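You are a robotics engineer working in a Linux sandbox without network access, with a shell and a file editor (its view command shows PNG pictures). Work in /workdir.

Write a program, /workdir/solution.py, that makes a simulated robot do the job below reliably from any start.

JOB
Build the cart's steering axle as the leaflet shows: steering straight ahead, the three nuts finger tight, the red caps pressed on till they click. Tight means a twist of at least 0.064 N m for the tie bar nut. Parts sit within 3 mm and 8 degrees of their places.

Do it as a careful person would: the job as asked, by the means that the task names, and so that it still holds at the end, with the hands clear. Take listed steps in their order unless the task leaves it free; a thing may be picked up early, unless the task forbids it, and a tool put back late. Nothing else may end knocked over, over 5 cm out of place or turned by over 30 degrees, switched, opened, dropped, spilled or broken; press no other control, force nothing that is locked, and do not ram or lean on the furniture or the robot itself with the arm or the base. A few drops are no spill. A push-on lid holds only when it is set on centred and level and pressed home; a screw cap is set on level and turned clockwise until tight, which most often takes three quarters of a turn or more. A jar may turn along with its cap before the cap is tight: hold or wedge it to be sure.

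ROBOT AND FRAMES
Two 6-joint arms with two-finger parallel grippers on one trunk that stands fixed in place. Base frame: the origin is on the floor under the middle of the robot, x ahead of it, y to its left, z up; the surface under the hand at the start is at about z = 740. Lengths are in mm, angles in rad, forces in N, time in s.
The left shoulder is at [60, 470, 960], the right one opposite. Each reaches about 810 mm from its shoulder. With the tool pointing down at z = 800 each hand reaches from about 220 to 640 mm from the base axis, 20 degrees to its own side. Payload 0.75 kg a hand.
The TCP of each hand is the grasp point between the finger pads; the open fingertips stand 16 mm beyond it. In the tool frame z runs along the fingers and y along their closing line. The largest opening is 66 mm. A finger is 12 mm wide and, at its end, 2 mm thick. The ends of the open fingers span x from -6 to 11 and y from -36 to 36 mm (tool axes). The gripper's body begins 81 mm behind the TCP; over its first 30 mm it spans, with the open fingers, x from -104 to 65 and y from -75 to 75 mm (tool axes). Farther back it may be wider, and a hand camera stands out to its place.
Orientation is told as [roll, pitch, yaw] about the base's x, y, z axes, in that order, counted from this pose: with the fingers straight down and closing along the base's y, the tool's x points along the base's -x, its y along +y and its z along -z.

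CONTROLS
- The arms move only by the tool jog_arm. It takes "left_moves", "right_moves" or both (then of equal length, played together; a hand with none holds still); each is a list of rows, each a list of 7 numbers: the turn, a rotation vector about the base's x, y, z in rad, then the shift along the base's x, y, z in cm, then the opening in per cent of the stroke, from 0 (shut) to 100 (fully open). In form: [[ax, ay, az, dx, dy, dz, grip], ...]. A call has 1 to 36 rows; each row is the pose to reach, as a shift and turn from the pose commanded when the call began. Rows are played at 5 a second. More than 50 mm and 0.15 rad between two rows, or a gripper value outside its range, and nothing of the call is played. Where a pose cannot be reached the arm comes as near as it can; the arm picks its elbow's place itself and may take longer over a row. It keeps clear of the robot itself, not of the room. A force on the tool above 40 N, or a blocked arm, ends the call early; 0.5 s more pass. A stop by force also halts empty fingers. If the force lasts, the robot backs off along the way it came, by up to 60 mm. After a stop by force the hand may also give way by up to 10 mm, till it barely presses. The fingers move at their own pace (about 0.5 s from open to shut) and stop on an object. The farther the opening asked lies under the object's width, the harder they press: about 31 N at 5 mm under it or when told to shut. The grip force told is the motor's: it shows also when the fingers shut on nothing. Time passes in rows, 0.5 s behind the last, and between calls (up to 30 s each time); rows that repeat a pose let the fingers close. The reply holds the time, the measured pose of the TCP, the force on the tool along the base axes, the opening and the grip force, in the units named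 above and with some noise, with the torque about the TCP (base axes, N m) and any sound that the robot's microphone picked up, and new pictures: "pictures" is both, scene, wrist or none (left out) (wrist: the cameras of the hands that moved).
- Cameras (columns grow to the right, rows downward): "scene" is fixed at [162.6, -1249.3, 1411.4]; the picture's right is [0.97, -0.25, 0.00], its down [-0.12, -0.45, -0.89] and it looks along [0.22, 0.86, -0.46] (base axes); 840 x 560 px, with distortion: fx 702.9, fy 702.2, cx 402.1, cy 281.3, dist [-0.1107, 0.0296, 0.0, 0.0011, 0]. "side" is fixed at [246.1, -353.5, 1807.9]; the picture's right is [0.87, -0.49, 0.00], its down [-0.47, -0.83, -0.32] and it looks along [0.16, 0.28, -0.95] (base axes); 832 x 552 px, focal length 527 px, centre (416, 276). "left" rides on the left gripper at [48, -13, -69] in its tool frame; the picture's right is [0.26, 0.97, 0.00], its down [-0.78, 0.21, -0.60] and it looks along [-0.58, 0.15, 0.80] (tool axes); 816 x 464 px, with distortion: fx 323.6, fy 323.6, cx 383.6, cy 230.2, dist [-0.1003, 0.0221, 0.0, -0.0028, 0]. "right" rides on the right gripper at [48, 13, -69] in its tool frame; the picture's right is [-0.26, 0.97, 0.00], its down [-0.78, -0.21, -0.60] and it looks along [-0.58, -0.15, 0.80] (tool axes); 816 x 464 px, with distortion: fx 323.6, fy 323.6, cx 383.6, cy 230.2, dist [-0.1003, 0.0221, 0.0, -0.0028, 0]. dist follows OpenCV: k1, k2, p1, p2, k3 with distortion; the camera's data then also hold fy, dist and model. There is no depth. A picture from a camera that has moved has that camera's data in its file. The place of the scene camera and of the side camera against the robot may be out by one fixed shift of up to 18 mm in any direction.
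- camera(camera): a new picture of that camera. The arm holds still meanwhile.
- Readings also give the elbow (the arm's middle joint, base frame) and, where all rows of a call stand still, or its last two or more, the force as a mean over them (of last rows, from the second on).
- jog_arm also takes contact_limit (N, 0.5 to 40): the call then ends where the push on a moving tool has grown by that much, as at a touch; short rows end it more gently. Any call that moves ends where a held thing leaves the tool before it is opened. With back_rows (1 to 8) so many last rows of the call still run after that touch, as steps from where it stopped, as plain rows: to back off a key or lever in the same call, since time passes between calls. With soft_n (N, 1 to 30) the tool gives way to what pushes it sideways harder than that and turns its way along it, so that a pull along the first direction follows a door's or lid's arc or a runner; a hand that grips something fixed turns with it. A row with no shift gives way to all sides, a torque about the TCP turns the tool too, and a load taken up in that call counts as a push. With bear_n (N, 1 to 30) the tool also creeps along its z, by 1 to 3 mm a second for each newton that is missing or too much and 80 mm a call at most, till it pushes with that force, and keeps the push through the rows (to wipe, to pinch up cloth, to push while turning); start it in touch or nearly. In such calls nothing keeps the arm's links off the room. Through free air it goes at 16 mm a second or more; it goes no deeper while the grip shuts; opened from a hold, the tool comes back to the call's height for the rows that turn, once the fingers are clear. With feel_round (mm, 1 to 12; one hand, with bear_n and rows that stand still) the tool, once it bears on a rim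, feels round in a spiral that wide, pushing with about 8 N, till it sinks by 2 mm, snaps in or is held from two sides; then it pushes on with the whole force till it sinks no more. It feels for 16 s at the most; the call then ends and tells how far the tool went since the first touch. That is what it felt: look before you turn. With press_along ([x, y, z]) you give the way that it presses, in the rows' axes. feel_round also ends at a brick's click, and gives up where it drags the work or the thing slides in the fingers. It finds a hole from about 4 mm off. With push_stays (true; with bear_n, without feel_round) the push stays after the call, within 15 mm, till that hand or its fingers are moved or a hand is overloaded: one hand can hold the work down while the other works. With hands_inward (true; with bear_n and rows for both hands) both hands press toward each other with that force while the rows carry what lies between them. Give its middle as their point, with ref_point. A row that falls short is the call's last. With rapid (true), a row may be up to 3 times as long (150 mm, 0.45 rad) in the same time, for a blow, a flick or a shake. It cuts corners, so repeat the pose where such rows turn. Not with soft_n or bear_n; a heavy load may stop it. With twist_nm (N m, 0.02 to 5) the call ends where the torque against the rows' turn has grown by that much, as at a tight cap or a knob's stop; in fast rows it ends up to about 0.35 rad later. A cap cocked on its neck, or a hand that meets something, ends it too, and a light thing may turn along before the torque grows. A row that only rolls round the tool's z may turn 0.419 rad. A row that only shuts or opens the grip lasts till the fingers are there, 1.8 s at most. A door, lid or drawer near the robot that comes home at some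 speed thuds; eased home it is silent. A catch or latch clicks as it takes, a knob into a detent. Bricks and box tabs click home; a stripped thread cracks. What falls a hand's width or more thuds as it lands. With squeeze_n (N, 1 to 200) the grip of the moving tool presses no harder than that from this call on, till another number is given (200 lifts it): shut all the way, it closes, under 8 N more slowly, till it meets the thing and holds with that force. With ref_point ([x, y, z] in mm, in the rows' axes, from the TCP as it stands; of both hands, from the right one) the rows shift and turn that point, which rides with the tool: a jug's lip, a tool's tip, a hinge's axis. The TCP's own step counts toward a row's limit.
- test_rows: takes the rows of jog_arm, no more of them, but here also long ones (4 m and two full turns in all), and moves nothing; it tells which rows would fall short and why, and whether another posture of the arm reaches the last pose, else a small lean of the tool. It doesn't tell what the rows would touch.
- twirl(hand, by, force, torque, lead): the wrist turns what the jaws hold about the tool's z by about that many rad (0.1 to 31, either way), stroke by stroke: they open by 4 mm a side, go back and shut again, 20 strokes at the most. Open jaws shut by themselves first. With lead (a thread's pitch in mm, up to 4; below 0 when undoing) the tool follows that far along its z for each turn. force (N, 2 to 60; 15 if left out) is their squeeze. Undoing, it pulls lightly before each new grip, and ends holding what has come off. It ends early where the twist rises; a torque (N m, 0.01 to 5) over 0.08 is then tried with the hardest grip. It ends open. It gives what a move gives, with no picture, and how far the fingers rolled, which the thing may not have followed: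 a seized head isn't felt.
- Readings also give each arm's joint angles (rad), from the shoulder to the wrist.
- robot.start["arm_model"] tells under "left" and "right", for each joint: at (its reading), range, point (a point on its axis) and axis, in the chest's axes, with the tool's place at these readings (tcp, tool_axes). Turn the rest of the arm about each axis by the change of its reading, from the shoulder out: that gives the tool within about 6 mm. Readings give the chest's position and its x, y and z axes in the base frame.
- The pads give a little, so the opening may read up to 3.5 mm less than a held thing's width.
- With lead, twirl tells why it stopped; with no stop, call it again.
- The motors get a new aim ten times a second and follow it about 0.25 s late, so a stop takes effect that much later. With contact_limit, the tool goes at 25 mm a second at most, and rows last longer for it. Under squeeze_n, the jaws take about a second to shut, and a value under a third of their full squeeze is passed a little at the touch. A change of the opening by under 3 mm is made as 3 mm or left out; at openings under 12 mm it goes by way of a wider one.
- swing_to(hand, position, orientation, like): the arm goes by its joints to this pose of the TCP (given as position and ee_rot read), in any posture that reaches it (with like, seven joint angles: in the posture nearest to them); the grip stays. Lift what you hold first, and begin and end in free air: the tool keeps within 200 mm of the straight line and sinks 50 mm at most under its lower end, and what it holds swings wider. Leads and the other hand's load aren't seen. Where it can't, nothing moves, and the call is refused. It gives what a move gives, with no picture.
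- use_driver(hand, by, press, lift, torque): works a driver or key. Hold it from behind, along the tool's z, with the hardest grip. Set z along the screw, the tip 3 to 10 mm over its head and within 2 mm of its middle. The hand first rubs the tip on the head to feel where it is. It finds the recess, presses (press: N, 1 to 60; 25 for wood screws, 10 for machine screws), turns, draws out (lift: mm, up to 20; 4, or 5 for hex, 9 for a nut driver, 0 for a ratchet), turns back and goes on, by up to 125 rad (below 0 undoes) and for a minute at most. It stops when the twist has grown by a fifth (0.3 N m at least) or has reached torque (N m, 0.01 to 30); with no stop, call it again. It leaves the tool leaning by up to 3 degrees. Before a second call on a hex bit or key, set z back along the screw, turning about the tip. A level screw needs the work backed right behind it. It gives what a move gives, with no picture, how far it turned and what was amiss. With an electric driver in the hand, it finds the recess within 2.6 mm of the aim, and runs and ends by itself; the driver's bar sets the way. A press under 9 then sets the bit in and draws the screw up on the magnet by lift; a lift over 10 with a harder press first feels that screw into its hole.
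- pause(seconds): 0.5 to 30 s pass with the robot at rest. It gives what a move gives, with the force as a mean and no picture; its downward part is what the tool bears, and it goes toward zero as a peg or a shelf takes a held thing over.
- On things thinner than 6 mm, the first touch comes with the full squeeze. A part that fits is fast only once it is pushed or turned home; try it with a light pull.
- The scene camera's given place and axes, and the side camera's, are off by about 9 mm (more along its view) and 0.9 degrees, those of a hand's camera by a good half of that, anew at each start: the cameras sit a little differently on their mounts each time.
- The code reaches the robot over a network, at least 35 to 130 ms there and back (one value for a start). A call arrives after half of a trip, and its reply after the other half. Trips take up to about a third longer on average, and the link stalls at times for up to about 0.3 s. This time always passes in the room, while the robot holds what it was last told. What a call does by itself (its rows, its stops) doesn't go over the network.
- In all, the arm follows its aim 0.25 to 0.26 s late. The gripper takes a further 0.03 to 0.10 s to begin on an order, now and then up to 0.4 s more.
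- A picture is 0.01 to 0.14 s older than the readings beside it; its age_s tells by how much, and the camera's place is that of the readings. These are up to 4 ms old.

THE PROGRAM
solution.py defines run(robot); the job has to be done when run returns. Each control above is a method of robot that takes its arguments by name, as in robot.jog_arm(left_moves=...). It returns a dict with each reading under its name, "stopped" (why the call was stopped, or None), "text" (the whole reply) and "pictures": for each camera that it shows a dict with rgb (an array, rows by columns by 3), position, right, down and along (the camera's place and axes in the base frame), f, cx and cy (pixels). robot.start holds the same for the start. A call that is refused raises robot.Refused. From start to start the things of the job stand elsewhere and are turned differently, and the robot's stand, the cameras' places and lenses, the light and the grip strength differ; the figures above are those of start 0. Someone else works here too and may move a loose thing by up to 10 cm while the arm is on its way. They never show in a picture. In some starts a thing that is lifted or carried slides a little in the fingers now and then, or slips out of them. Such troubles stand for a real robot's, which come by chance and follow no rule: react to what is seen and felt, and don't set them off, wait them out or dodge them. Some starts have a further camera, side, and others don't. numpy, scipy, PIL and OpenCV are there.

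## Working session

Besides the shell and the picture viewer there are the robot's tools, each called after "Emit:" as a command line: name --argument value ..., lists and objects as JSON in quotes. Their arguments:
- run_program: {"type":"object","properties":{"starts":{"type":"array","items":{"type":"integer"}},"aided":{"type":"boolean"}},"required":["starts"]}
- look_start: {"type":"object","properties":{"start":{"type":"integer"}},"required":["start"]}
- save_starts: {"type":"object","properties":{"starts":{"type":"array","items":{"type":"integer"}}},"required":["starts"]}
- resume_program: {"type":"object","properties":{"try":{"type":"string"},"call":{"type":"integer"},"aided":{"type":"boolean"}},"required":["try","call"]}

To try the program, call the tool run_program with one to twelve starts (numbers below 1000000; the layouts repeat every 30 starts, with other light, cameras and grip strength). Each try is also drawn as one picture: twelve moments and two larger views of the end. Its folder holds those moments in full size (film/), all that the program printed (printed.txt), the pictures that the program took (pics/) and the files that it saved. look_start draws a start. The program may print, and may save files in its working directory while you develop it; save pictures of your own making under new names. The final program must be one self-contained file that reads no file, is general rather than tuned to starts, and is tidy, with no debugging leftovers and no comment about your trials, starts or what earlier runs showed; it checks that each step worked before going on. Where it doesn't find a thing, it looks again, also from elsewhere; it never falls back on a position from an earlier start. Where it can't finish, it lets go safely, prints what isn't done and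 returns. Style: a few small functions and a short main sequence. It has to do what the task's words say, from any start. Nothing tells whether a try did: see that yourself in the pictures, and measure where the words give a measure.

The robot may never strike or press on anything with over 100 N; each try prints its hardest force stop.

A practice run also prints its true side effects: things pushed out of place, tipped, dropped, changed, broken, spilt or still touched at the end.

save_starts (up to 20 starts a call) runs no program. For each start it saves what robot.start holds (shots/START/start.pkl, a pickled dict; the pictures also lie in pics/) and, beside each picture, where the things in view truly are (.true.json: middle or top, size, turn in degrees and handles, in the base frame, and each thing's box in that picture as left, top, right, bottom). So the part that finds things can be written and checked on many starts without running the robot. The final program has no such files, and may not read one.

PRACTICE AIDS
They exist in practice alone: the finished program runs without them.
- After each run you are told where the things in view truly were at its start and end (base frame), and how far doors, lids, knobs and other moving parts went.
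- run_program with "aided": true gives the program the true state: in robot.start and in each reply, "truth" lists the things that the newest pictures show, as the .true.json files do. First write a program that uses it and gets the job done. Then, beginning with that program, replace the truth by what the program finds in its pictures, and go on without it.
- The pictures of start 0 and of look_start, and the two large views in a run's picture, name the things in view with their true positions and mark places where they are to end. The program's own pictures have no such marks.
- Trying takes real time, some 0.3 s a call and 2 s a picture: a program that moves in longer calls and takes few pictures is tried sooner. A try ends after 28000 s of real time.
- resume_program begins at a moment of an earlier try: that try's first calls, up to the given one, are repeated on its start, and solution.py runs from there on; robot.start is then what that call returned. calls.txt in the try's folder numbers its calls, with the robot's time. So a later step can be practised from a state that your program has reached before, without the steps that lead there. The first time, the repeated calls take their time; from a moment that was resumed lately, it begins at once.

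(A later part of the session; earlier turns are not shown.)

```bash
cd /workdir && cat src/d_arm.py src/e_calibration.py
```

```text
# ---------------------------------------------------------------- the arms

UPPER_ARM, FOREARM, HAND = 305.94, 300.0, 200.0
LOWEST = np.array([-2.9, -1.2, 0.45, -1.9, 0.35, -2.9])
HIGHEST = np.array([2.9, 1.39, 2.7, 1.9, 2.1, 2.9])
FRICTION = np.array([1.5, 12.0, 5.5, 2.0, 2.5, 1.5]) / 1000
SAG = np.array([0, 12.0, 5.0, 0, 5.0, 0]) / 1000
STIFFNESS = np.array([100, 265, 227, 40, 100, 10]) * 1000.0
STROKE = 66.0


def forward(q):
    """The tool's pose from the shoulder at one set of joint angles, or at many."""
    waist, lift, bend, twist, pitch, roll = q.T[..., None]
    upper = turn(Z * waist) @ turn(Y * lift)
    forearm = upper @ turn(Y * bend)
    tool = forearm @ turn(Z * twist) @ turn(Y * pitch) @ turn(Z * roll)
    return pose(upper[..., 2] * UPPER_ARM + forearm[..., 2] * FOREARM + tool[..., 2] * HAND, tool)


def backward(T):
    """The joint angles for one tool pose from the shoulder, or for many."""
    x, y, z = np.moveaxis(T[..., :3, 3] - HAND * T[..., :3, 2], -1, 0)
    waist = np.arctan2(y, x)
    bend = np.arccos(np.clip((x * x + y * y + z * z - UPPER_ARM ** 2 - FOREARM ** 2) / (2 * UPPER_ARM * FOREARM), -1, 0.93))
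    lift = np.arctan2(np.hypot(x, y), z) - np.arctan2(FOREARM * np.sin(bend), UPPER_ARM + FOREARM * np.cos(bend))
    forearm = Rotation.from_euler('ZY', np.stack([waist, lift + bend], -1).reshape(-1, 2)).as_matrix()
    M = np.swapaxes(forearm, -1, -2).reshape(T[..., :3, :3].shape) @ T[..., :3, :3]
    return np.stack([waist, lift, bend, np.arctan2(M[..., 1, 2], M[..., 0, 2]), np.arccos(np.clip(M[..., 2, 2], -1, 1)),
                     np.arctan2(M[..., 2, 1], -M[..., 2, 0])], -1)


def gap(T, goal):
    """The shift and the turn from a pose to a goal."""
    return np.r_[goal[:3, 3] - T[:3, 3], turn_of(goal[:3, :3] @ T[:3, :3].T)]


def hand_points(width):
    """Points on the outside of a hand that is this far open, in the tool's frame."""
    return np.vstack([BODY_SKIN] + [(FINGER_SKIN + Y * width / 2) * (1, side, 1) for side in FINGERS])


class Arm:
    """An arm with its camera. Its errors are the shoulder's place and the offsets of joints, fingers and camera."""

    def __init__(self, robot, hand):
        self.robot, self.hand, self.side = robot, hand, 1 if hand == 'left' else -1
        self.mounted = np.add(robot.start['chest position'], robot.start['arm_model'][hand]['point'][1])
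        self.errors = np.r_[self.mounted - (430, 0, 752), np.zeros(15)]
        self.width, self.slack, self.lead, self.parked = STROKE, np.zeros(6), -SAG, False
        self.load, self.held = None, None
        self.read(robot.start)
        self.anchor()
        self.mount = self.look().mount

    def read(self, reply):
        self.reply, self.opening = reply, reply[self.hand + '_opening']
        rotation = Rotation.from_euler('xyz', reply[self.hand + '_ee_rot']).as_matrix() @ DOWN
        self.told = pose(reply[self.hand + '_position'], rotation)
        self.q = backward(shifted(self.told, -self.mounted))

    def anchor(self):
        """Reckons the command from the reading, as it stands in free air."""
        self.command = self.q + self.lead + FRICTION * self.slack

    @property
    def shoulder(self):
        return self.errors[:3]

    @property
    def carried(self):
        return self.tool() @ self.held

    def tool(self, q=None, errors=None):
        """The tool's true pose."""
        errors = self.errors if errors is None else errors
        return shifted(forward((self.q if q is None else q) + errors[3:9]), errors[:3]) @ pose(errors[9:12])

    def joints(self, T):
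        """The readings at which the tool truly has this pose."""
        return backward(pose(-self.shoulder) @ T @ pose(-self.errors[9:12])) - self.errors[3:9]

    def reaches(self, T):
        q = self.joints(T)
        return ((q > LOWEST) & (q < HIGHEST)).all(-1)

    def slope(self, held):
        """How a held frame shifts and turns with each joint."""
        now = self.tool() @ held
        return np.array([gap(now, self.tool(self.q + step) @ held) for step in np.eye(6) * 1e-4]).T * 1e4

    def camera(self, view, errors=None):
        errors = self.errors if errors is None else errors
        return self.tool(view.q, errors) @ view.mount @ nudge(errors[12:])

    def place_view(self, view):
        view.camera, view.tool = self.camera(view), self.tool(view.q)
        view.fingers = [(FINGERS[side], view.tool @ pose(Y * side * view.opening / 2)) for side in FINGERS]

    def hand_points(self, width=None):
        """Points on the outside of the hand and of what it holds, in the tool's frame."""
        points = hand_points(self.width if width is None else width)
        return points if self.load is None else np.vstack([points, carry(self.held, self.load.kind.skin)])

    def look(self):
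        """The picture of the last reply, or else a new one."""
        if self.hand not in self.reply['pictures']:
            self.play([self.command], pictures='wrist')
        picture = self.reply['pictures'][self.hand]
        axes = Rotation.from_matrix(np.array([picture['right'], picture['down'], picture['along']]).T).as_matrix()
        view = View(picture, self.q, self.opening, inverse(self.told) @ pose(picture['position'], axes))
        self.place_view(view)
        return view

    def play(self, commands, **options):
        """Plays joint commands as rows."""
        start = forward(self.command)
        steps = [gap(start, forward(command)) for command in commands]
        rows = [[*step[3:], *step[:3] / 10, 100 * self.width / STROKE] for step in steps]
        self.read(self.robot.jog_arm(**{self.hand + '_moves': np.array(rows).tolist()}, **options))
        self.command, self.parked = commands[-1], False
        whole = not self.reply['stopped'] and not any('out of reach' in key for key in self.reply)
        if not whole:
            self.anchor()
        return whole

    def follow(self, path, picture=False, touch=False):
        """Moves through joint readings. The commands lead by the friction, and by the sag as it was last seen in free air."""
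        commands, last = [self.command], self.q
        for q in path:
            self.slack, last = np.clip(self.slack + (q - last) / 0.001, -1, 1), q
            command = q + self.lead + FRICTION * self.slack
            poses = forward(np.linspace(commands[-1], command, 7))
            steps = 6 * np.array([gap(a, b) for a, b in zip(poses, poses[1:])])
            count = int(max(norm(steps[:, :3], axis=1).max() / 45, norm(steps[:, 3:], axis=1).max() / 0.135)) + 1
            commands += list(np.linspace(commands[-1], command, count + 1)[1:])
        commands = commands[1:]
        while len(commands) > 22:
            if not self.play(commands[:22]):
                return False
            commands = commands[22:]
        whole = self.play(commands + commands[-1:], **({'pictures': 'wrist'} if picture else {}))
        if not touch:
            self.lead = self.command - self.q - FRICTION * self.slack
        return whole

    def line(self, start, goal, step):
        """Joint readings along a straight line."""
        way = gap(start, goal)
        shares = np.linspace(0, 1, int(max(norm(way[:3]) / step, norm(way[3:]) / 0.1)) + 2)[1:]
        return [self.joints(pose(start[:3, 3] + way[:3] * s, turn(way[3:] * s) @ start[:3, :3])) for s in shares]

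    def slide(self, goal, step=10.0, **options):
        return self.follow(self.line(self.tool(), goal, step), **options)

    def trim(self, goal, held=np.eye(4), tolerance=0.6, tries=3, touch=False):
        """Brings a held frame over its goal by small moves, mostly of the wrist, which has little friction."""
        weights, costs = np.diag([10, 10, 2, 60, 60, 200.0]), np.diag([40, 400, 400, 40, 40, 40.0])
        for _ in range(tries):
            miss = gap(self.tool() @ held, goal)
            if norm(miss[:2]) < tolerance and abs(miss[2]) < 1.5 and abs(miss[5]) < tolerance / 60:
                break
            slope = weights @ self.slope(held)
            step = np.linalg.solve(slope.T @ slope + costs ** 2, slope.T @ weights @ miss)
            self.follow([self.q + 0.85 * step], touch=touch)

    def press(self, force):
        """Bears straight down from where the held part stands, by winding up each joint's spring for its share."""
        load = -force * self.slope(self.held)[2] / STIFFNESS
        self.slack = np.clip(load / 0.002, -1, 1)
        command = self.q + self.lead + FRICTION * self.slack + load
        self.play([*np.linspace(self.command, command, 4)[1:], command])

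    def grip(self, width, **options):
        self.width = float(np.clip(width, 0, STROKE))
        self.play([self.command] * 4, **options)
# ---------------------------------------------------------------- finding the jig and the arms' errors

ERROR_SPREAD = np.array([30, 30, 10] + [0.06] + [0.04] * 5 + [0.6] * 3 + [5] * 3 + [0.008] * 3)


def find_beam(view):
    """Where the beam's dark shape lies in a picture: how well it matches, and its pose."""
    cell, half = 3.0, 110
    ground = (np.mgrid[-half:half + 1, -half:half + 1] * cell).reshape(2, -1).T
    points = np.c_[ground, np.full(len(ground), 12.0)]
    pixels = view.pixels(points)
    seen = view.inside(pixels) & np.isinf(cast(view.eye, unit(points - view.eye), view.fingers)[0])
    dark = TESTS['black'](*view.colours(pixels.reshape(2 * half + 1, -1, 2))) > 0
    image, best = ((dark - 0.1) * seen.reshape(dark.shape)).astype('f4'), (0, None)
    for yaw in np.arange(-0.3, 0.31, 0.04):
        ahead, y = ((np.mgrid[-66:67, -70:71] * cell).transpose(1, 2, 0) @ turn(Z * yaw)[:2, :2]).transpose(2, 0, 1)
        x, y = abs(ahead), abs(y)
        tube, tabs = (x < 13) & (y < 165), (x > 15) & (x < 50) & (abs(y - 85) < 16)
        around = (x < 60) & (y < 195) & ((x > 25) | (y > 180)) & ((x > 54) | (abs(y - 85) > 26))
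        bar = (abs(ahead - 152) < 25) & (y < 150)
        shape = (tube + 2.0 * tabs - 0.5 * around + 0.4 * bar).astype('f4')
        scores = cv2.filter2D(image, -1, shape, borderType=cv2.BORDER_CONSTANT) / shape.clip(0).sum()
        if scores.max() > best[0]:
            best = scores.max(), pose((*ground[scores.argmax()], 0), turn(Z * yaw))
    return best


def fit_errors(arm, views, prior, reaches):
    """Fits the arm's errors to the edges of the jig and of its own fingers. Gives the share that fits in each view."""
    for reach in reaches:
        found = []
        for view in views:
            arm.place_view(view)
            scene = [(JIG, np.eye(4))]
            view_reach = reach if view is views[-1] or reach < 4 else 4
            found.append((view.edges(JIG, np.eye(4), scene, view_reach),
                          [view.edges(solids[:1], T, scene, 1.5 * view_reach) for solids, T in view.fingers]))

        def misses(errors):
            parts = []
            for view, (jig, tips) in zip(views, found):
                camera, tool = arm.camera(view, errors), arm.tool(view.q, errors)
                parts.append(view.misses(jig, np.eye(4), camera))
                parts += [0.4 * view.misses(tip, tool @ pose(Y * side * view.opening / 2), camera) for side, tip in zip(FINGERS, tips)]
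            return np.concatenate(parts)
        arm.errors = solve(misses, arm.errors, prior, ERROR_SPREAD, max(reach / 3, 0.6), 5)[0]
    for view in views:
        arm.place_view(view)
    return np.array([(abs(view.misses(jig, np.eye(4))) < 1.2).sum() / max(len(jig[0]), 50) for view, (jig, _) in zip(views, found)])
```

```bash
cd /workdir && cat src/f_finding.py
```

```text
# ---------------------------------------------------------------- finding the parts

class Part:
    def __init__(self, kind, T):
        self.kind, self.pose, self.seat = kind, T, None

    @property
    def middle(self):
        return carry(self.pose, self.kind.middle)

    @property
    def tilt(self):
        return angle_between(self.pose[:3, 2], Z)


def disc(radius):
    return cv2.getStructuringElement(cv2.MORPH_ELLIPSE, (2 * max(1, round(radius)) + 1,) * 2)


class Relief:
    """The height of a scene over a grid."""
    CELL, CORNER, SHAPE = 1.5, np.array([-260.0, -760.0]), (500, 1014)

    def __init__(self, scene, base=None):
        self.heights = np.full(self.SHAPE, TABLE_TOP, 'f4') if base is None else base.heights.copy()
        self.grown = {0: self.heights}
        for solids, T in scene:
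            for solid in solids:
                cells = self.cells(carry(T, solid.corners))
                region = tuple(slice(low, high + 1) for low, high in zip(cells.min(1), cells.max(1)))
                ground = np.mgrid[region].reshape(2, -1).T * self.CELL + self.CORNER
                eye = np.r_[ground.mean(0), 1e5]
                rays = unit(np.c_[ground, np.zeros(len(ground))] - eye)
                tops = eye[2] + rays[:, 2] * cast(eye, rays, [([solid], T)])[0]
                self.heights[region] = np.maximum(self.heights[region], tops.reshape(self.heights[region].shape))

    def cells(self, points):
        cells = ((points[..., :2] - self.CORNER) / self.CELL).round().astype(int)
        return np.moveaxis(cells.clip(0, np.array(self.SHAPE) - 1), -1, 0)

    def under(self, points, margin=0):
        """The greatest height within a margin of each point."""
        if margin not in self.grown:
            self.grown[margin] = cv2.dilate(self.heights, disc(margin / self.CELL))
        return self.grown[margin][tuple(self.cells(points))]

    def clearance(self, points, margin=0):
        return (points[..., 2] - self.under(points, margin)).min(-1)


JIG_RELIEF = Relief([(JIG[1:], np.eye(4))])


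class Patch:
    """The piece of a picture round a place, as evidence for colours: 1 for, -1 against, 0 if explained or hidden."""
    SIZE = 101

    def __init__(self, view, middle, radius, scene):
        self.eye, self.distance, self.scale = view.eye, norm(middle - view.eye), (self.SIZE - 1) / 2 / radius
        self.axes = righting(view.eye - middle)
        grid = (np.mgrid[:self.SIZE, :self.SIZE].reshape(2, -1).T - self.SIZE // 2) / self.scale
        points = middle + grid @ self.axes[:2]
        far, met = cast(view.eye, unit(points - view.eye), scene + view.fingers)
        self.far, self.met = (a.reshape(self.SIZE, -1) for a in (far, met))
        pixels = view.pixels(points).reshape(self.SIZE, -1, 2)
        self.inside = view.inside(pixels) & (norm(view.flat(points), axis=1) < 1.8).reshape(self.SIZE, -1)
        self.stretch = norm(points - view.eye, axis=1).reshape(self.SIZE, -1) / self.distance
        self.channels, self.images = view.colours(pixels), {}
        wood = max(WOOD_COLOURS, key=lambda wood: (self.met == wood).sum())
        around = self.channels[:, (self.met == wood) & self.inside & (self.channels[0] > 50)]
        if around.shape[1] > 2000:
            gains = np.median(around[0] / np.maximum(around, 1), 1) * WOOD_COLOURS[wood] / WOOD_COLOURS[wood][0]
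            self.channels *= gains.clip(0.85, 1.2)[:, None, None]

    def evidence(self, colour):
        if colour not in self.images:
            image = TESTS[colour](*self.channels).clip(-1, 1)
            alike = np.isin(self.met, [colour, 'paper', 'hand', 'mirror', ''] + LOOKALIKES.get(colour, []))
            image = np.where(cv2.dilate(alike.astype('u1'), disc(1.5 * self.scale)), image.clip(None, 0), image)
            closed = cv2.morphologyEx((image > 0).astype('u1'), cv2.MORPH_CLOSE, disc(self.scale * (6 if colour == 'brass' else 1)))
            image = np.where(ndimage.binary_fill_holes(closed), image.clip(0.7), image)
            self.images[colour] = cv2.GaussianBlur(image.astype('f4'), (0, 0), 0.8)
        return self.images[colour]

    def project(self, points):
        """The cells that points fall on, and whether they can be seen."""
        local = (points - self.eye) @ self.axes.T
        cells = (local[..., :2] * (self.distance * self.scale / -local[..., 2:]) + self.SIZE / 2).astype(int)
        cells = tuple(np.moveaxis(cells.clip(0, self.SIZE - 1), -1, 0))
        return cells, self.inside[cells] & (self.far[cells] > self.stretch[cells] * -local[..., 2] - 8)

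    def vote(self, colour, points, areas):
        """The evidence over the area that each set of surface patches covers, and that area."""
        cells, seen = self.project(points)
        covered = (areas @ self.axes[2]).clip(0)
        if colour in ('white', 'rim'):
            covered *= (unit(areas)[..., 2] * 2 + (0.7 if colour == 'white' else -0.3)).clip(0, 1)
        return (self.evidence(colour)[cells] * seen * covered).sum(-1), (covered * np.where(seen, 1, 0.3)).sum(-1)


def agreement(kind, poses, patches):
    """For each pose, the area over which the pictures agree with a part's colours less that where they do not, and its area."""
    total = np.zeros((2, len(poses)))
    for colour, points, areas in kind.marks:
        points, areas = carry(poses, points), areas @ np.swapaxes(poses[:, :3, :3], 1, 2)
        total += np.sum([patch.vote(colour, points, areas) for patch in patches], 0)
    return total


def posed(kind, middles, rotations):
    return pose(middles - rotations @ kind.middle, rotations)


def rested(kind, poses, relief):
    return shifted(poses, -relief.clearance(carry(poses, kind.skin))[..., None] * Z)


def search(kind, guess, spread, tilts, patches, relief):
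    """The pose near a guessed middle, at rest with about one of these tilts, that agrees best with the pictures."""
    random, count = np.random.default_rng(0), 500 if kind.turns > 1 else 2500
    first, last = random.uniform(-np.pi, np.pi, (2, count)) * (0.07 if kind is LEAFLET else 1)
    rotations = Rotation.from_euler('ZYZ', np.c_[first, random.choice(tilts, count), last]).as_matrix()
    poses = rested(kind, posed(kind, guess + random.normal(0, spread / 2, (count, 3)), rotations), relief)
    shift, angle, free = spread / 3, 0.35, Z if len(tilts) == 1 else 1
    for _ in range(9):
        overlap, area = agreement(kind, poses, patches)
        afloat = abs(relief.clearance(carry(poses, kind.skin)))
        best = poses[np.argsort(0.025 * afloat.clip(0, 8) * area.mean() - overlap)[:20]]
        shift, angle, children = shift * 0.7, angle * 0.72, best[(random.random(200) ** 2 * 20).astype(int)]
        middles = carry(children, [kind.middle])[:, 0] + random.normal(0, shift, (200, 3)) * (1, 1, 0.5)
        children = posed(kind, middles, turn(random.normal(0, angle, (200, 3)) * free) @ children[:, :3, :3])
        floating = 0 if len(tilts) == 1 else 80
        poses = np.concatenate([best, children[:floating], rested(kind, children[floating:], relief)])
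    return best[0]


def fit_edges(bodies, views, scene, spread, reaches):
    """Fits the values that place some bodies to their edges. Gives the values and the share of the edges that fits."""
    values = np.zeros(len(spread))
    for reach in reaches:
        placed = bodies(values)
        edges = [(view, rank, view.edges(*body, scene + placed, reach)) for view in views for rank, body in enumerate(placed)]

        def misses(values):
            placed = bodies(values)
            return np.concatenate([view.misses(found, placed[rank][1]) for view, rank, found in edges])
        values = solve(misses, values, 0, np.maximum(spread, 1e-4), max(reach / 3, 0.6), 5)[0]
    return values, np.exp(-misses(values) ** 2).sum() / max(sum(len(found[0]) for *_, found in edges), 12)


def refine(kind, T, views, scene, spread, reaches, frame=None):
    """Fits a part's pose, free by a spread of shifts and turns in a frame. Gives it and the share of its edges that fits."""
    frame = pose(carry(T, kind.middle)) if frame is None else frame
    own = inverse(frame) @ T
    change, share = fit_edges(lambda six: [(kind.solids, frame @ nudge(six) @ own)], views, scene, spread, reaches)
    return frame @ nudge(change) @ own, share


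def flipped(kind, T):
    return T @ pose(Z * kind.height, turn(X * np.pi))


def hollowness(T, views):
    """How much darker the middle of a cap's lower face looks than its rim, in the views that show that face."""
    values = []
    for view in views:
        if unit(T[:3, 3] - view.eye) @ T[:3, 2] > 0.25:
            rings = np.array([np.c_[circle(0, 0, radius), np.zeros(32)] for radius in (4.5, 8.6)])
            inner, outer = view.colours(view.pixels(carry(T, rings)))[0]
            values.append(1 - np.percentile(inner, 25) / max(np.median(outer), 1))
    return values


def right_way_round(kind, T, views):
    """Settles which end of a round part is which."""
    other = flipped(kind, T)
    if kind is CAP:
        votes = [value - 0.2 for value in hollowness(T, views)] + [0.2 - value for value in hollowness(other, views)]
        return T if sum(votes) >= 0 else other
    return other if kind.even and T[2, 2] < 0 else T


def squared(kind, T):
    """The same pose of a round part with its y axis level, or of the tie bar with its ends as they are fitted."""
    if kind is TIE_BAR:
        return T @ pose(rotation=turn(Z * np.pi * (T[0, 0] < 0)))
    return T @ pose(rotation=turn(Z * np.arctan2(T[2, 1], T[2, 0] + 1e-6))) if kind.turns > 6 else T


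def propped(kind, T, relief):
    """Whether there is something that a part at this pose could lean on."""
    points = carry(T, kind.skin)
    return relief.under(points, 3).max() - relief.under(points).min() > 2 and kind is not TIE_BAR


def locate(kind, guess, spread, views, scene, relief):
    """A part's pose near a guessed middle, how well it agrees with the pictures (up to 1) and how much of them it explains."""
    patches, found = [Patch(view, guess, kind.radius + 1.5 * spread, scene) for view in views], []
    for tilts in kind.rests + [kind.slants]:
        level = len(tilts) == 1
        T = search(kind, guess, spread, tilts, patches, relief)
        spreads = [3, 3, 0.4, 0, 0, 0.3] if level else [3, 3, 1.5] + [3 / kind.radius] * 3
        T, share = refine(kind, T, views, scene, spreads, (5, 3, 2) if kind.turns > 1 else (12, 6, 3, 2))
        overlap, area = agreement(kind, T[None], patches)[:, 0]
        if level or propped(kind, T, relief):
            found.append((T, overlap / max(area, 1), max(overlap, 0) * (share + 0.3) * (1.1 if level else 1)))
        if found[0][1] < -0.3:
            break
    T, score, merit = max(found, key=lambda entry: entry[2])
    return squared(kind, right_way_round(kind, T, views)), score, merit


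def sightings(colour, height, views, scene):
    """The places, most telling first, where the pictures show a colour that the scene does not explain."""
    heat = np.zeros(np.array(Relief.SHAPE) // 4 + 1)
    flat = np.mgrid[-1.5:1.6:0.008, -0.8:0.8:0.008].transpose(1, 2, 0)
    for view in views:
        pixels = view.distort(flat)
        shown = flat[(TESTS[colour](*view.colours(pixels)) > 0.3) & view.inside(pixels)]
        rays = view.rays(shown)
        far, keep = cast(view.eye, rays, scene + view.fingers)[0], True
        for aside in circle(0, 0, 0.01, 4):
            keep &= np.isin(cast(view.eye, view.rays(shown + aside), scene + view.fingers)[1], ['board', 'table']) & (far < 480)
        points = view.eye + rays[keep] * (far[keep] + height / rays[keep, 2])[:, None]
        own = np.zeros_like(heat)
        np.add.at(own, tuple(JIG_RELIEF.cells(points) // 4), (far[keep] * 0.008) ** 2)
        heat += np.sqrt(ndimage.gaussian_filter(own, 4 if colour == 'black' else 1.2))
    peaks = np.argwhere((heat == ndimage.maximum_filter(heat, 5)) & (heat > 1))
    places = (peaks[np.argsort(-heat[tuple(peaks.T)])] * 4 + 1.5) * Relief.CELL + Relief.CORNER
    places = places[(places[:, 0] > -186) & (abs(places[:, 1] + 40) < 600)]
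    return np.c_[places, JIG_RELIEF.under(places) + height]


def best_views(views, place, scene, count):
    """The nearest views that show a place, from different sides."""
    def shows(view):
        around = place + 10 * np.array([Z, X, -X, Y, -Y])
        far = cast(view.eye, unit(around + 6 * Z - view.eye), scene + view.fingers)[0]
        return view.inside(view.pixels(around), 5).all() and (far > norm(place - view.eye) - 30).sum() >= 4
    left, chosen = [view for view in views if shows(view)], []
    while left and len(chosen) < count:
        chosen.append(min(left, key=lambda view: norm(view.eye - place) + sum(
            300 * max(0, 0.5 - angle_between(view.eye - place, other.eye - place)) for other in chosen)))
        left.remove(chosen[-1])
    return chosen


class Bench:
    """The jig and the parts that have been found."""
    WANTED = [(TIE_BAR, 1), (YOKE, 1), (LEFT_KNUCKLE, 1), (RIGHT_KNUCKLE, 1), (DRAWBAR_PIN, 1), (CAP, 3), (SPACER, 3),
              (WASHER, 3), (COLLAR, 3), (NUT, 3)]

    def __init__(self, arms):
        self.arms, self.views, self.beam, self.lost = arms, [], Part(BEAM, np.eye(4)), np.zeros(3)
        self.parts = [Part(LEAFLET, pose((205, -80, 0)))]

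    def of(self, kind):
        return [part for part in self.parts if part.kind is kind]

    def loose(self, kind):
        return [part for part in self.of(kind) if not part.seat]

    def strike_off(self, part):
        self.parts.remove(part)
        self.lost = part.middle * (1, 1, 0)

    def scene(self, without=None):
        carried = [without] + [arm.load for arm in self.arms]
        return [(JIG, np.eye(4))] + [(part.kind.solids, part.pose) for part in self.parts if part not in carried]

    def relief(self, without=None):
        return Relief(self.scene(without)[1:], JIG_RELIEF)

    def missing(self):
        return [kind for kind, count in self.WANTED if len(self.of(kind)) < count]

    def swing(self, link, angle):
        """Notes a link's angle, and with that the places of what rides on it or is tied to it."""
        fitted, tied = [part for part in self.parts if part.seat], any(bar.seat for bar in self.of(TIE_BAR))
        for part in fitted:
            if part is link or (tied and link.kind.handle and part.kind.handle):
                part.pose = pose(part.pose[:3, 3], turn(Z * angle))
        for part in fitted:
            part.pose = pose(part.seat.pose[:3, 3], part.pose[:3, :3])

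    def track(self, view, host):
        """Measures how a host has swung, if it is a link. Gives the shift by which this view sees the whole axle displaced."""
        if host.kind.handle:
            swings = np.arange(-45, 46) * 0.03
            poses = host.pose @ pose(rotation=turn(Z * swings[:, None]))
            overlap, area = agreement(host.kind, poses, [Patch(view, host.pose[:3, 3], 100, self.scene(host))])
            self.swing(host, yaw_of(poses[(overlap + 0.12 * area.mean() * (swings == 0)).argmax()]))
        angle = yaw_of(host.pose)

        def bodies(values):
            self.swing(host, angle + values[3])
            return [(part.kind.solids, shifted(part.pose, values[:3])) for part in [self.beam] + self.parts if part.seat or part is self.beam]
        scene = [(JIG[:1], np.eye(4))] + [(part.kind.solids, part.pose) for part in self.parts if not part.seat]
        values, share = fit_edges(bodies, [view], scene, [1, 1, 0.5, 0.05], (10, 5, 3, 2) if host.kind.handle else (5, 3, 2))
        self.swing(host, angle + values[3])
        say('track', host.kind.name, round(share, 2), values[:3], round(np.degrees(angle + values[3]), 1))  # dev
        event('track', host.kind, shifted(host.pose, values[:3]), [view], self.parts, self.parts.index(host) if host in self.parts else -1)  # dev
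        return values[:3]

    def identify(self, kinds, place, spread, views):
        """Adds the part of one of these kinds that the views show at a place, if any."""
        scene, relief = self.scene(), self.relief()
        views = best_views(views, place, scene, 3)
        if len(views) > 1:
            found = [(*locate(kind, place, spread, views, scene, relief), kind) for kind in kinds]
            T, score, _, kind = max(found, key=lambda entry: entry[2])
            if score > 0.3:
                self.parts.append(Part(kind, T))

    def take_stock(self, views, kinds):
        """Looks in these views for the parts that are missing."""
        for kind, places in ((TIE_BAR, [BAR_REST]), (WASHER, PEGS)):
            for place in places if kind in kinds and kind in self.missing() else []:
                self.identify([kind], place + kind.middle, 6, views)
        for kind in kinds:
            if kind in self.missing():
                height = 30 if kind is DRAWBAR_PIN else 5
                for place in sightings(kind.colour, height, views, self.scene())[:8]:
                    if kind in self.missing():
                        spread = 40 if kind.turns == 1 else 30 if kind is DRAWBAR_PIN else 12
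                        self.identify([rival for rival in self.missing() if rival.colour == kind.colour], place, spread, views)

    def find_leaflet(self):
        guess, scene = LEAFLET.middle + (240, -30, 0), self.scene()[:1]
        views = [best_views(self.views, np.array([225.0, y, 10.0]), scene, 2) for y in (-300, -150, 0, 150, 250)]
        patches = [Patch(view, guess * (1, 1, 0) - 70 * X, 400, scene) for view in dict.fromkeys(sum(views, []))]
        self.of(LEAFLET)[0].pose = search(LEAFLET, guess, 130, [0], patches, Relief([]))
```

```bash
cd /workdir && cat src/g_moving.py src/h_planning.py src/i_actions.py
```

```text
# ---------------------------------------------------------------- moving about and looking

RAISE = np.array([0, -1.0, 0, 0, 1.0, 0])
PARKING = pose((250, 0, -10), DOWN)


class Trouble(Exception):
    """A step did not go as it should, and may be tried again."""


class Stuck(Exception):
    """The job cannot be finished."""


def travel(bench, arm, goal, picture=False):
    """Takes the tool to a pose, over everything that stands between, once the other arm is out of the way."""
    for other in bench.arms:
        if other is not arm and not other.parked:
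            park(bench, other)
    hop(bench, arm, goal, picture)


def hop(bench, arm, goal, picture=False):
    relief, points = bench.relief(arm.load), arm.hand_points()
    way = np.linspace(arm.q, arm.joints(goal), 30)
    for lift in np.arange(0, 0.5, 0.02):
        if relief.clearance(carry(arm.tool(way + lift * RAISE), points), 9).min() > 16:
            break
    if not arm.follow([way[0] + lift * RAISE, way[-1] + lift * RAISE, way[-1]] if lift else [way[-1]], picture=picture):
        raise Trouble(f'the {arm.hand} arm was stopped on its way')


def park(bench, arm):
    hop(bench, arm, shifted(PARKING, arm.shoulder))
    arm.parked = True


def look_at(bench, arm, place, distance, earlier=(), floor=45):
    """A picture of a place, with the hand turned otherwise than at the earlier tool poses."""
    bearing = np.arctan2(*(place - arm.shoulder)[1::-1])
    angles = np.mgrid[bearing:bearing + 1, -0.6:0.31:0.15, -1.6:1.61:0.2].reshape(3, -1).T
    rotations = np.tile(Rotation.from_euler('ZYZ', angles).as_matrix() @ DOWN, (4, 1, 1))
    sights, further = rotations @ unit(np.array([-0.25, 0.1 * arm.side, 0.96])), np.repeat([1, 1.15, 1.35, 1.7], len(angles))
    tools = pose(place - sights * (distance * further)[:, None] - rotations @ arm.mount[:3, 3], rotations)
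    cost = 4 * further - 2 * -sights[:, 2] + 0.1 * norm(arm.joints(tools) - arm.q, axis=1)
    for tool in earlier:
        apart = Rotation.from_matrix(rotations @ tool[:3, :3].T).magnitude()
        cost += np.exp(-apart / 0.5) + np.exp(-angle_between(sights, place - carry(tool, arm.mount[:3, 3])) / 0.3)
    clear = bench.relief(arm.load).clearance(carry(tools, arm.hand_points()), 18) > floor
    cost[~(clear & arm.reaches(tools))] = np.inf
    if np.isinf(cost.min()):
        raise Trouble(f'the {arm.hand} hand cannot look at {place.round()}')
    travel(bench, arm, tools[cost.argmin()], picture=True)
    return arm.look()


def find_jig(bench, arm):
    """Places the arm roughly against the jig. Gives a view of the beam and what was known of the arm's errors before."""
    views, found = [], []
    for x, y in ((0, 0), (0, 40), (-60, 0), (60, 0), (0, -80), (0, 100)):
        views.append(look_at(bench, arm, np.array([x, y * arm.side, 0.0]), 320, [view.tool for view in views], 70))
        found.append((*find_beam(views[-1]), views[-1]))
        score, beam_pose, view = max(found, key=lambda entry: entry[0])
        if score > 0.6 or (score > 0.45 and len(views) > 2):
            prior = arm.errors - np.r_[beam_pose[:3, 3], np.zeros(15)]
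            arm.errors[:3] = carry(inverse(beam_pose), arm.shoulder)
            arm.errors[3] -= yaw_of(beam_pose)
            return view, prior
    raise Stuck(f'the {arm.hand} camera does not find the beam')


def calibrate(bench, arm):
    """Learns the arm's errors from views of the jig, which then go on over this arm's half of the table."""
    view, prior = find_jig(bench, arm)
    views = [view]
    fit_errors(arm, views, prior, (20, 12, 7, 4))
    for x, y, distance in SURVEY:
        place = np.array([x, y * arm.side, 0.0])
        views.append(look_at(bench, arm, place, distance, [view.tool for view in views if view.aims_near(place)]))
        fit_errors(arm, views, prior, (20, 12, 7, 4) if len(views) < 5 else (10, 5))
    if np.median(fit_errors(arm, views, prior, (3, 2.5))) < 0.4:
        raise Stuck(f"the {arm.hand} camera's pictures do not fit the jig")
    bench.views += views


SURVEY = [(0, 60, 280), (0, 100, 240), (40, 40, 260), (0, 130, 180), (0, 85, 180), (130, 150, 260), (-90, 160, 240), (-90, 180, 240),
          (140, 260, 260), (150, 400, 280), (120, 420, 280), (-60, 400, 260), (-60, 380, 260)]

# ---------------------------------------------------------------- planning grasps

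PAD = np.array([3.4, 0, 13.0])
LEANS = np.arange(-24, 24) * np.pi / 24
YAWS = turn(Z * np.arange(8)[:, None] * np.pi / 4)
HOVER, ROOM, PLAY = 40.0, 12.0, 7.0
SPOTS = [np.array([x, y, 0.0]) for x in (-100, -72, 75, 105) for y in range(-360, 361, 40)]


class Seat:
    """Where a part belongs on another, how far over that place it has to start, and how far over it it is let go."""

    def __init__(self, host, place, rise, drop=0):
        self.host, self.place, self.rise, self.drop = host, place, rise, drop

    @property
    def pose(self):
        return pose(carry(self.host.pose, self.place))


class Plan:
    """One carry: the hand, its poses at the grasp and at the release, the part's width and its pose at the release."""

    def __init__(self, cost, arm, tool, release, width, goal, final):
        self.cost, self.arm, self.tool, self.release = cost, arm, tool, release
        self.width, self.goal, self.final = width, goal, final


@functools.cache
def grasps(kind):
    """Tool poses in the part's frame for each grip and lean, with their widths and costs."""
    points, closings, widths, costs = (np.array(column, float) for column in zip(*kind.grips))
    ahead = unit(np.cross(closings, -Z))
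    rotations = np.stack([ahead, closings, np.cross(ahead, closings)], -1)[:, None] @ turn(Y * LEANS[:, None])
    return pose(points[:, None] - rotations @ PAD, rotations), widths, costs[:, None] + np.minimum(2 * LEANS ** 2, 1)


def access(arm, kind, T, relief, rise, room):
    """For each grasp on a part at this pose, its cost and the tool's pose, at the best of the part's turns."""
    own, widths, _ = grasps(kind)
    spins = pose(rotation=turn(Z * np.arange(kind.turns)[:, None] * 2 * np.pi / kind.turns))
    tools = (T @ spins)[:, None, None] @ own
    costs = np.full(tools.shape[:3], np.inf)
    for grip, width in enumerate(widths):
        able = (tools[:, grip, :, 2, 2] < -0.55) & (abs(tools[:, grip, :, 2, 1]) < 0.45)
        if able.any():
            able[able] = arm.reaches(tools[:, grip][able]) & arm.reaches(shifted(tools[:, grip][able], Z * rise))
        if able.any():
            costs[:, grip][able] = hand_cost(arm, tools[:, grip][able], width + room, relief)
    best = costs.argmin(0)
    return costs.min(0), np.take_along_axis(tools, best[None, ..., None, None], 0)[0]


def hand_cost(arm, tools, width, relief):
    """How awkward these poses are for an open hand: leaning, stretched out, twisted or close to things."""
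    points, q = carry(tools, hand_points(width)), arm.joints(tools)
    body = points[:, :len(BODY_SKIN)]
    cost = 6 * (1 + tools[:, 2, 2]) + 6 * tools[:, 2, 1] ** 2 + 0.1 * q[:, 5] ** 2 + 0.3 * q[:, 3] ** 2 + 2 * (0.7 - q[:, 2]).clip(0)
    cost += 1.0 * (relief.clearance(points, 4.5) < -1) + 1.0 * (relief.clearance(body, 9) < 10)
    return np.where((relief.clearance(points, 1.5) > -1) & (relief.clearance(body, 4.5) > 2), cost, np.inf)


def pair(arm, part, pick, put, slips=(0,), final=False):
    """The best plan with one grasp for both ends, or with leans that differ by a few steps for a tilted release."""
    _, widths, costs = grasps(part.kind)
    totals = np.array([pick[0] + costs + np.roll(put[0], -slip, 1) + 0.4 * slip ** 2 for slip in slips])
    slip, grip, lean = np.unravel_index(totals.argmin(), totals.shape)
    tool, release = pick[1][grip, lean], put[1][grip, (lean + slips[slip]) % len(LEANS)]
    return Plan(totals.min(), arm, tool, release, widths[grip], release @ inverse(tool) @ part.pose, final)


def free_places(bench, part, seat, rotations):
    """The part's poses at free places on the board, those on its way to the seat first."""
    kind, relief = part.kind, bench.relief(part)
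    spots = sorted(SPOTS, key=lambda spot: norm(spot - seat.pose[:3, 3]) + 0.6 * norm(spot - part.middle))
    poses = rested(kind, np.concatenate([posed(kind, spot, rotations) for spot in spots]), relief)
    points = carry(poses, kind.skin)
    return poses[(abs(relief.under(points, 18)) < 0.5).all(1) & (abs(relief.under(points)) < 0.5).all(1)]


def plan_carry(bench, part, seat, arms=None):
    """The best way to take a part to its seat, or else to a place on the board from which that is easier."""
    kind, around, relief = part.kind, bench.relief(), bench.relief(part)
    picks = {arm: access(arm, kind, part.pose, around, HOVER, ROOM) for arm in arms or bench.arms}
    puts = {arm: access(arm, kind, shifted(seat.pose, Z * seat.drop), relief, seat.rise + 10, PLAY) for arm in bench.arms}
    for costs, _ in puts.values():
        costs += 300 * LEANS ** 2 * (kind is NUT)
    best = min((pair(arm, part, picks[arm], puts[arm], final=True) for arm in picks), key=lambda plan: plan.cost)
    if best.cost < 3 or (kind in (TIE_BAR, WASHER) and np.isfinite(best.cost)):
        return best
    slips, good = range(-3, 4) if kind.turns > 1 else (0,), 0
    rotations = YAWS @ turn(Y * np.pi / 2) if part.tilt > 2.1 else YAWS[:1] if kind.turns > 6 else YAWS
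    for stage in free_places(bench, part, seat, rotations)[:160]:
        there = {arm: access(arm, kind, stage, relief, HOVER, ROOM) for arm in bench.arms}
        plan = min((pair(arm, part, picks[arm], there[arm], slips) for arm in picks), key=lambda plan: plan.cost)
        onward = min(pair(arm, part, there[arm], puts[arm]).cost for arm in bench.arms)
        plan.cost += 2 + (onward if stage[2, 2] > 0.5 else min(onward, 20))
        best, good = min(best, plan, key=lambda plan: plan.cost), good + np.isfinite(plan.cost)
        if good > 12:
            break
    return best

# ---------------------------------------------------------------- picking up and putting down

def examine(bench, part, views):
    """Takes a part's pose from fresh views, or strikes it off the bench if they do not show it."""
    T, score, _ = locate(part.kind, part.middle, 6 + part.kind.radius / 6, views, bench.scene(part), bench.relief(part))
    say('examine', part.kind.name, round(score, 2), carry(T, part.kind.middle), 'moved', carry(T, part.kind.middle) - part.middle, 'tilt', round(np.degrees(angle_between(T[:3, 2], Z))))  # dev
    event('examine', part.kind, T, views, bench.parts, bench.parts.index(part))  # dev
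    if score < 0.35:
        bench.strike_off(part)
        raise Trouble(f'the {part.kind.name} is not where it was seen')
    part.pose = T


def feasible(plan, part):
    if np.isinf(plan.cost):
        raise Trouble(f'no hand can take the {part.kind.name}')
    return plan


def approach(bench, part, seat):
    """Looks at a part from two sides, ending over it. Gives the plan to carry it."""
    plan = feasible(plan_carry(bench, part, seat), part)
    arm, hover = plan.arm, shifted(plan.tool, Z * HOVER)
    views = [look_at(bench, arm, part.middle, 125 + 0.6 * part.kind.radius, [hover] * 2, 12)]
    arm.width = min(STROKE, plan.width + 30)
    travel(bench, arm, hover, picture=True)
    examine(bench, part, views + [arm.look()])
    plan = feasible(plan_carry(bench, part, seat, [arm]), part)
    say('plan', arm.hand, round(plan.cost, 1), plan.final, plan.goal[:3, 3], 'tilt', round(np.degrees(angle_between(plan.tool[:3, 2], -Z))))  # dev
    return plan


def take_hold(bench, part, plan):
    """Comes down on a part and shuts the fingers, which centre it between them."""
    arm, hover = plan.arm, shifted(plan.tool, Z * HOVER)
    arm.width = plan.width + ROOM
    if norm(gap(arm.tool(), hover) * (1, 1, 1, 60, 60, 60)) > 15:
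        travel(bench, arm, hover)
    arm.slide(shifted(plan.tool, Z * 18))
    arm.slide(shifted(plan.tool, Z * 8))
    arm.slide(plan.tool, touch=True)
    say('at grasp', gap(plan.tool, arm.tool()) * [1, 1, 1, 57, 57, 57])  # dev
    arm.trim(plan.tool, tolerance=1.8, tries=2)
    arm.grip(0)
    say('gripped', gap(plan.tool, arm.tool()) * [1, 1, 1, 57, 57, 57], arm.opening, 'of', plan.width)  # dev
    arm.load, arm.held = part, inverse(arm.tool()) @ part.pose
    arm.held[1, 3] = (inverse(plan.tool) @ part.pose)[1, 3]


def pick_up(bench, part, plan):
    take_hold(bench, part, plan)
    plan.arm.slide(shifted(plan.tool, Z * HOVER), picture=True)
    check_hold(bench, plan.arm, plan.width)


def check_hold(bench, arm, width):
    """Makes sure that the part is in the hand, and measures how it lies there."""
    view, kind = arm.look(), arm.load.kind
    if not width - 5 < arm.opening < width + 3:
        raise Trouble(f'the {kind.name} is not between the fingers')
    spread = [2, 0.3, 0.8, 0.01, 0.03, 0.02] if kind.turns > 1 else [2, 0.3, 1.5, 0.02, 0.06, 0.06]
    T, share = refine(kind, arm.carried, [view], bench.scene(), spread, (14, 8, 4, 2.5), arm.tool() @ pose(PAD))
    event('held', kind, T, [view], bench.parts, bench.parts.index(arm.load))  # dev
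    held = inverse(arm.tool()) @ T
    say('in hand', round(share, 2), arm.opening, carry(held @ inverse(arm.held), PAD) - PAD, np.degrees(turn_of(held @ inverse(arm.held))))  # dev
    arm.held, arm.load.pose = held, T


def let_go(arm, width, rise):
    """Takes the load off the arm's springs, opens the fingers and lifts the hand for a picture."""
    arm.slack = np.zeros(6)
    arm.follow([arm.q], touch=True)
    arm.load.pose, arm.load = arm.carried, None
    arm.grip(width + PLAY)
    arm.slide(shifted(arm.tool(), Z * rise), picture=True)


def lower(arm, goal, **options):
    """Moves the held part straight to a pose. Gives how far from it the part stays."""
    arm.slide(goal @ inverse(arm.held), **options)
    return arm.carried[:3, 3] - goal[:3, 3]


def set_down(bench, arm, goal, width):
    part, goal = arm.load, rested(arm.load.kind, goal, bench.relief())
    travel(bench, arm, shifted(goal, Z * 25) @ inverse(arm.held))
    lower(arm, shifted(goal, Z * 6))
    lower(arm, shifted(goal, -Z), touch=True)
    say('set down', gap(goal, arm.carried) * [1, 1, 1, 57, 57, 57])  # dev
    let_go(arm, width, HOVER)
    examine(bench, part, [arm.look()])


def seek(bench, kind):
    """Looks for a missing part, first round where the last one went missing and then over the whole table."""
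    near = min(bench.arms, key=lambda arm: norm(bench.lost - arm.shoulder))
    sweep = [(arm, np.array([x, y * arm.side, 0.0]), 0.8 * distance) for arm in sorted(bench.arms, key=lambda arm: arm is not near)
             for x, y, distance in SURVEY[::-1]]
    views = []
    for arm, place, distance in [(near, bench.lost, distance) for distance in (220, 220, 260, 150)] + sweep:
        views.append(look_at(bench, arm, place, distance, [view.tool for view in views if view.aims_near(place)], 25))
        if len(views) % 2 == 0:
            bench.take_stock(views[-6:], [kind])
        if bench.loose(kind):
            return
    raise Stuck(f'no {kind.name} is to be found')


def recover(bench, seat):
    """After trouble: lays down what a hand still holds, and strikes off what it has lost."""
    for arm in bench.arms:
        part = arm.load
        if part is not None:
            part.pose = arm.carried
            arm.slide(shifted(arm.tool(), Z * max(10, PIN_TOP + 15 - part.pose[2, 3])))
            if arm.opening > 8:
                lay_aside(bench, arm, seat)
            else:
                arm.load = None
                bench.strike_off(part)


def lay_aside(bench, arm, seat):
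    part = arm.load
    poses = pose([BAR_REST]) if part.kind is TIE_BAR else free_places(bench, part, seat, YAWS @ part.pose[:3, :3])
    tools = poses @ inverse(arm.held)
    costs = np.where(arm.reaches(shifted(tools, Z * HOVER)), hand_cost(arm, tools, arm.opening + PLAY, bench.relief()), np.inf)
    set_down(bench, arm, poses[costs.argmin()], arm.opening)


# ---------------------------------------------------------------- fitting parts

def likeliest(tried):
    """The offset from the sighted place at which a pin most likely is, given those at which it was not."""
    offsets = np.mgrid[-4:4.1:0.25, -4:4.1:0.25, 0:1].reshape(3, -1).T
    odds = np.exp(-(norm(offsets, axis=1) / 2.6) ** 2)
    for offset in tried:
        odds *= 1 - 0.7 * np.exp(-(norm((offsets - offset)[:, :2], axis=1) / 1.8) ** 2)
    return offsets[odds.argmax()]


def line_up(bench, plan, seat, aside):
    """Looks at the held part and its host, and holds it just over its pin. Gives its pose in the seat as the camera sees that."""
    arm = plan.arm
    lower(arm, pose(seat.pose[:3, 3] + aside + Z * (seat.rise + 8), plan.goal[:3, :3]), picture=True)
    check_hold(bench, arm, plan.width)
    shift = bench.track(arm.look(), seat.host)
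    goal = pose(seat.pose[:3, 3] + shift, plan.goal[:3, :3])
    lower(arm, shifted(goal, aside + Z * (seat.rise + 3.5)))
    arm.trim(shifted(goal, aside + Z * (seat.rise + 3)), arm.held, 0.8)
    say('lined up', aside[:2], gap(goal, arm.carried) * [1, 1, 1, 57, 57, 57])  # dev
    return goal


def thread(bench, plan, seat, depth):
    """Starts the held part on its pin by at least this depth, trying round about while it sits on top. Gives its pose in the seat."""
    arm, tried = plan.arm, []
    travel(bench, arm, shifted(plan.goal, Z * (seat.rise + 20)) @ inverse(arm.held))
    for _ in range(12):
        aside = likeliest(tried)
        goal = line_up(bench, plan, seat, aside)
        off = aside + lower(arm, shifted(goal, aside + Z * (seat.rise - depth - 3.5)), touch=True)
        say('threading', gap(goal, arm.carried) * [1, 1, 1, 57, 57, 57], 'rise', seat.rise, arm.reply[arm.hand + '_force'])  # dev
        if off[2] < 3.5 and norm(off[:2] - aside[:2]) < 4:
            return goal
        tried.append(off)
        arm.slide(shifted(arm.tool(), Z * 14))
    raise Trouble(f'the {arm.load.kind.name} does not go on its pin')


def slide_down(arm, goal):
    """Takes a part that is started on its pin down to its seat, rocking it where it binds."""
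    for rock in np.vstack([np.zeros((2, 2)), circle(0, 0, 0.025, 4)]):
        for _ in range(4):
            start = arm.carried[2, 3] - goal[2, 3]
            over = max(start - 16, -2.5)
            left = over + lower(arm, pose(goal[:3, 3] + Z * over, turn((*rock, 0)) @ goal[:3, :3]), touch=True)[2]
            say('down', rock, gap(goal, arm.carried) * [1, 1, 1, 57, 57, 57], arm.reply[arm.hand + '_force'])  # dev
            if left < 2.5:
                return
            if left > start - 4:
                break
    raise Trouble(f'the {arm.load.kind.name} sticks on its pin')


def check_seat(bench, part, seat, view):
    """Makes sure that a part that was let go lies in its seat."""
    part.pose, part.seat = pose(seat.pose[:3, 3], righting(part.pose[:3, 2]) @ part.pose[:3, :3]), seat
    shift, scene = bench.track(view, part if part.kind.handle else seat.host), bench.scene(part)
    T, share = refine(part.kind, shifted(part.pose, shift), [view], scene, [0.5, 0.5, 4, 0.01, 0.01, 0.01], (12, 6, 3, 2), seat.pose)
    overlap, area = agreement(part.kind, T[None], [Patch(view, part.middle, part.kind.radius + 15, scene)])[:, 0]
    say('seat', part.kind.name, round(overlap / max(area, 1), 2), round(share, 2), T[:3, 3] - shift - seat.pose[:3, 3])  # dev
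    event('seat', part.kind, T, [view], bench.parts, bench.parts.index(part))  # dev


def slide_on(bench, plan, seat):
    """Slides the held part down its pin or stud. On a link that is still free, this also brings the link straight."""
    arm, part = plan.arm, plan.arm.load
    goal = shifted(thread(bench, plan, seat, 4.5), Z * seat.drop)
    if part.kind is SPACER:
        goal = shifted(goal, seat.host.pose[:3, 3] + seat.place - seat.pose[:3, 3])
        bench.swing(seat.host, 0)
    slide_down(arm, goal)
    let_go(arm, plan.width, max(seat.rise + 10, HOVER))
    check_seat(bench, part, seat, arm.look())


def steer(bench, link, angle, tolerance):
    """Swings a link by its handle till it stands at an angle."""
    for _ in range(5):
        if abs(yaw_of(link.pose) - angle) < tolerance:
            return
        handle, relief, goal = Part(link.kind.handle, link.pose), bench.relief(), pose(link.pose[:3, 3], turn(Z * angle))
        plan = min((pair(arm, handle, *[access(arm, handle.kind, T, relief, HOVER, ROOM) for T in (link.pose, goal)])
                    for arm in bench.arms), key=lambda plan: plan.cost)
        arm, own = feasible(plan, link).arm, inverse(plan.tool) @ link.pose
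        take_hold(bench, link, plan)
        arm.load = None
        swings = np.linspace(yaw_of(link.pose), angle, int(abs(yaw_of(link.pose) - angle) / 0.08) + 2)[1:]
        arm.follow(arm.joints(pose(link.pose[:3, 3], turn(Z * swings[:, None])) @ inverse(own)))
        arm.trim(goal @ inverse(own), tolerance=0.4)
        say('steered', gap(goal @ inverse(own), arm.tool()) * [1, 1, 1, 57, 57, 57], arm.opening, arm.reply[arm.hand + '_force'])  # dev
        arm.grip(plan.width + ROOM)
        arm.slide(shifted(arm.tool(), Z * HOVER), picture=True)
        bench.swing(link, angle)
        bench.track(arm.look(), link)
    raise Stuck(f'the {link.kind.name} cannot be steered')


def fit(bench, kind, seat, method=slide_on):
    """Fetches a part of this kind, by way of the board if need be, and fits it."""
    mark(bench, kind.name)  # dev
    part = None
    for _ in range(14):
        try:
            recover(bench, seat)
            if not bench.loose(kind):
                seek(bench, kind)
            if part not in bench.loose(kind):
                part = min(bench.loose(kind), key=lambda part: plan_carry(bench, part, seat).cost)
            plan = approach(bench, part, seat)
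            pick_up(bench, part, plan)
            if plan.final:
                plan.goal = shifted(plan.goal, -Z * seat.drop)
                method(bench, plan, seat)
                return part
            set_down(bench, plan.arm, plan.release @ plan.arm.held, plan.width)
        except Trouble as trouble:
            print(f'Trying again: {trouble}.')
    raise Stuck(f'the {kind.name} could not be fitted')
```

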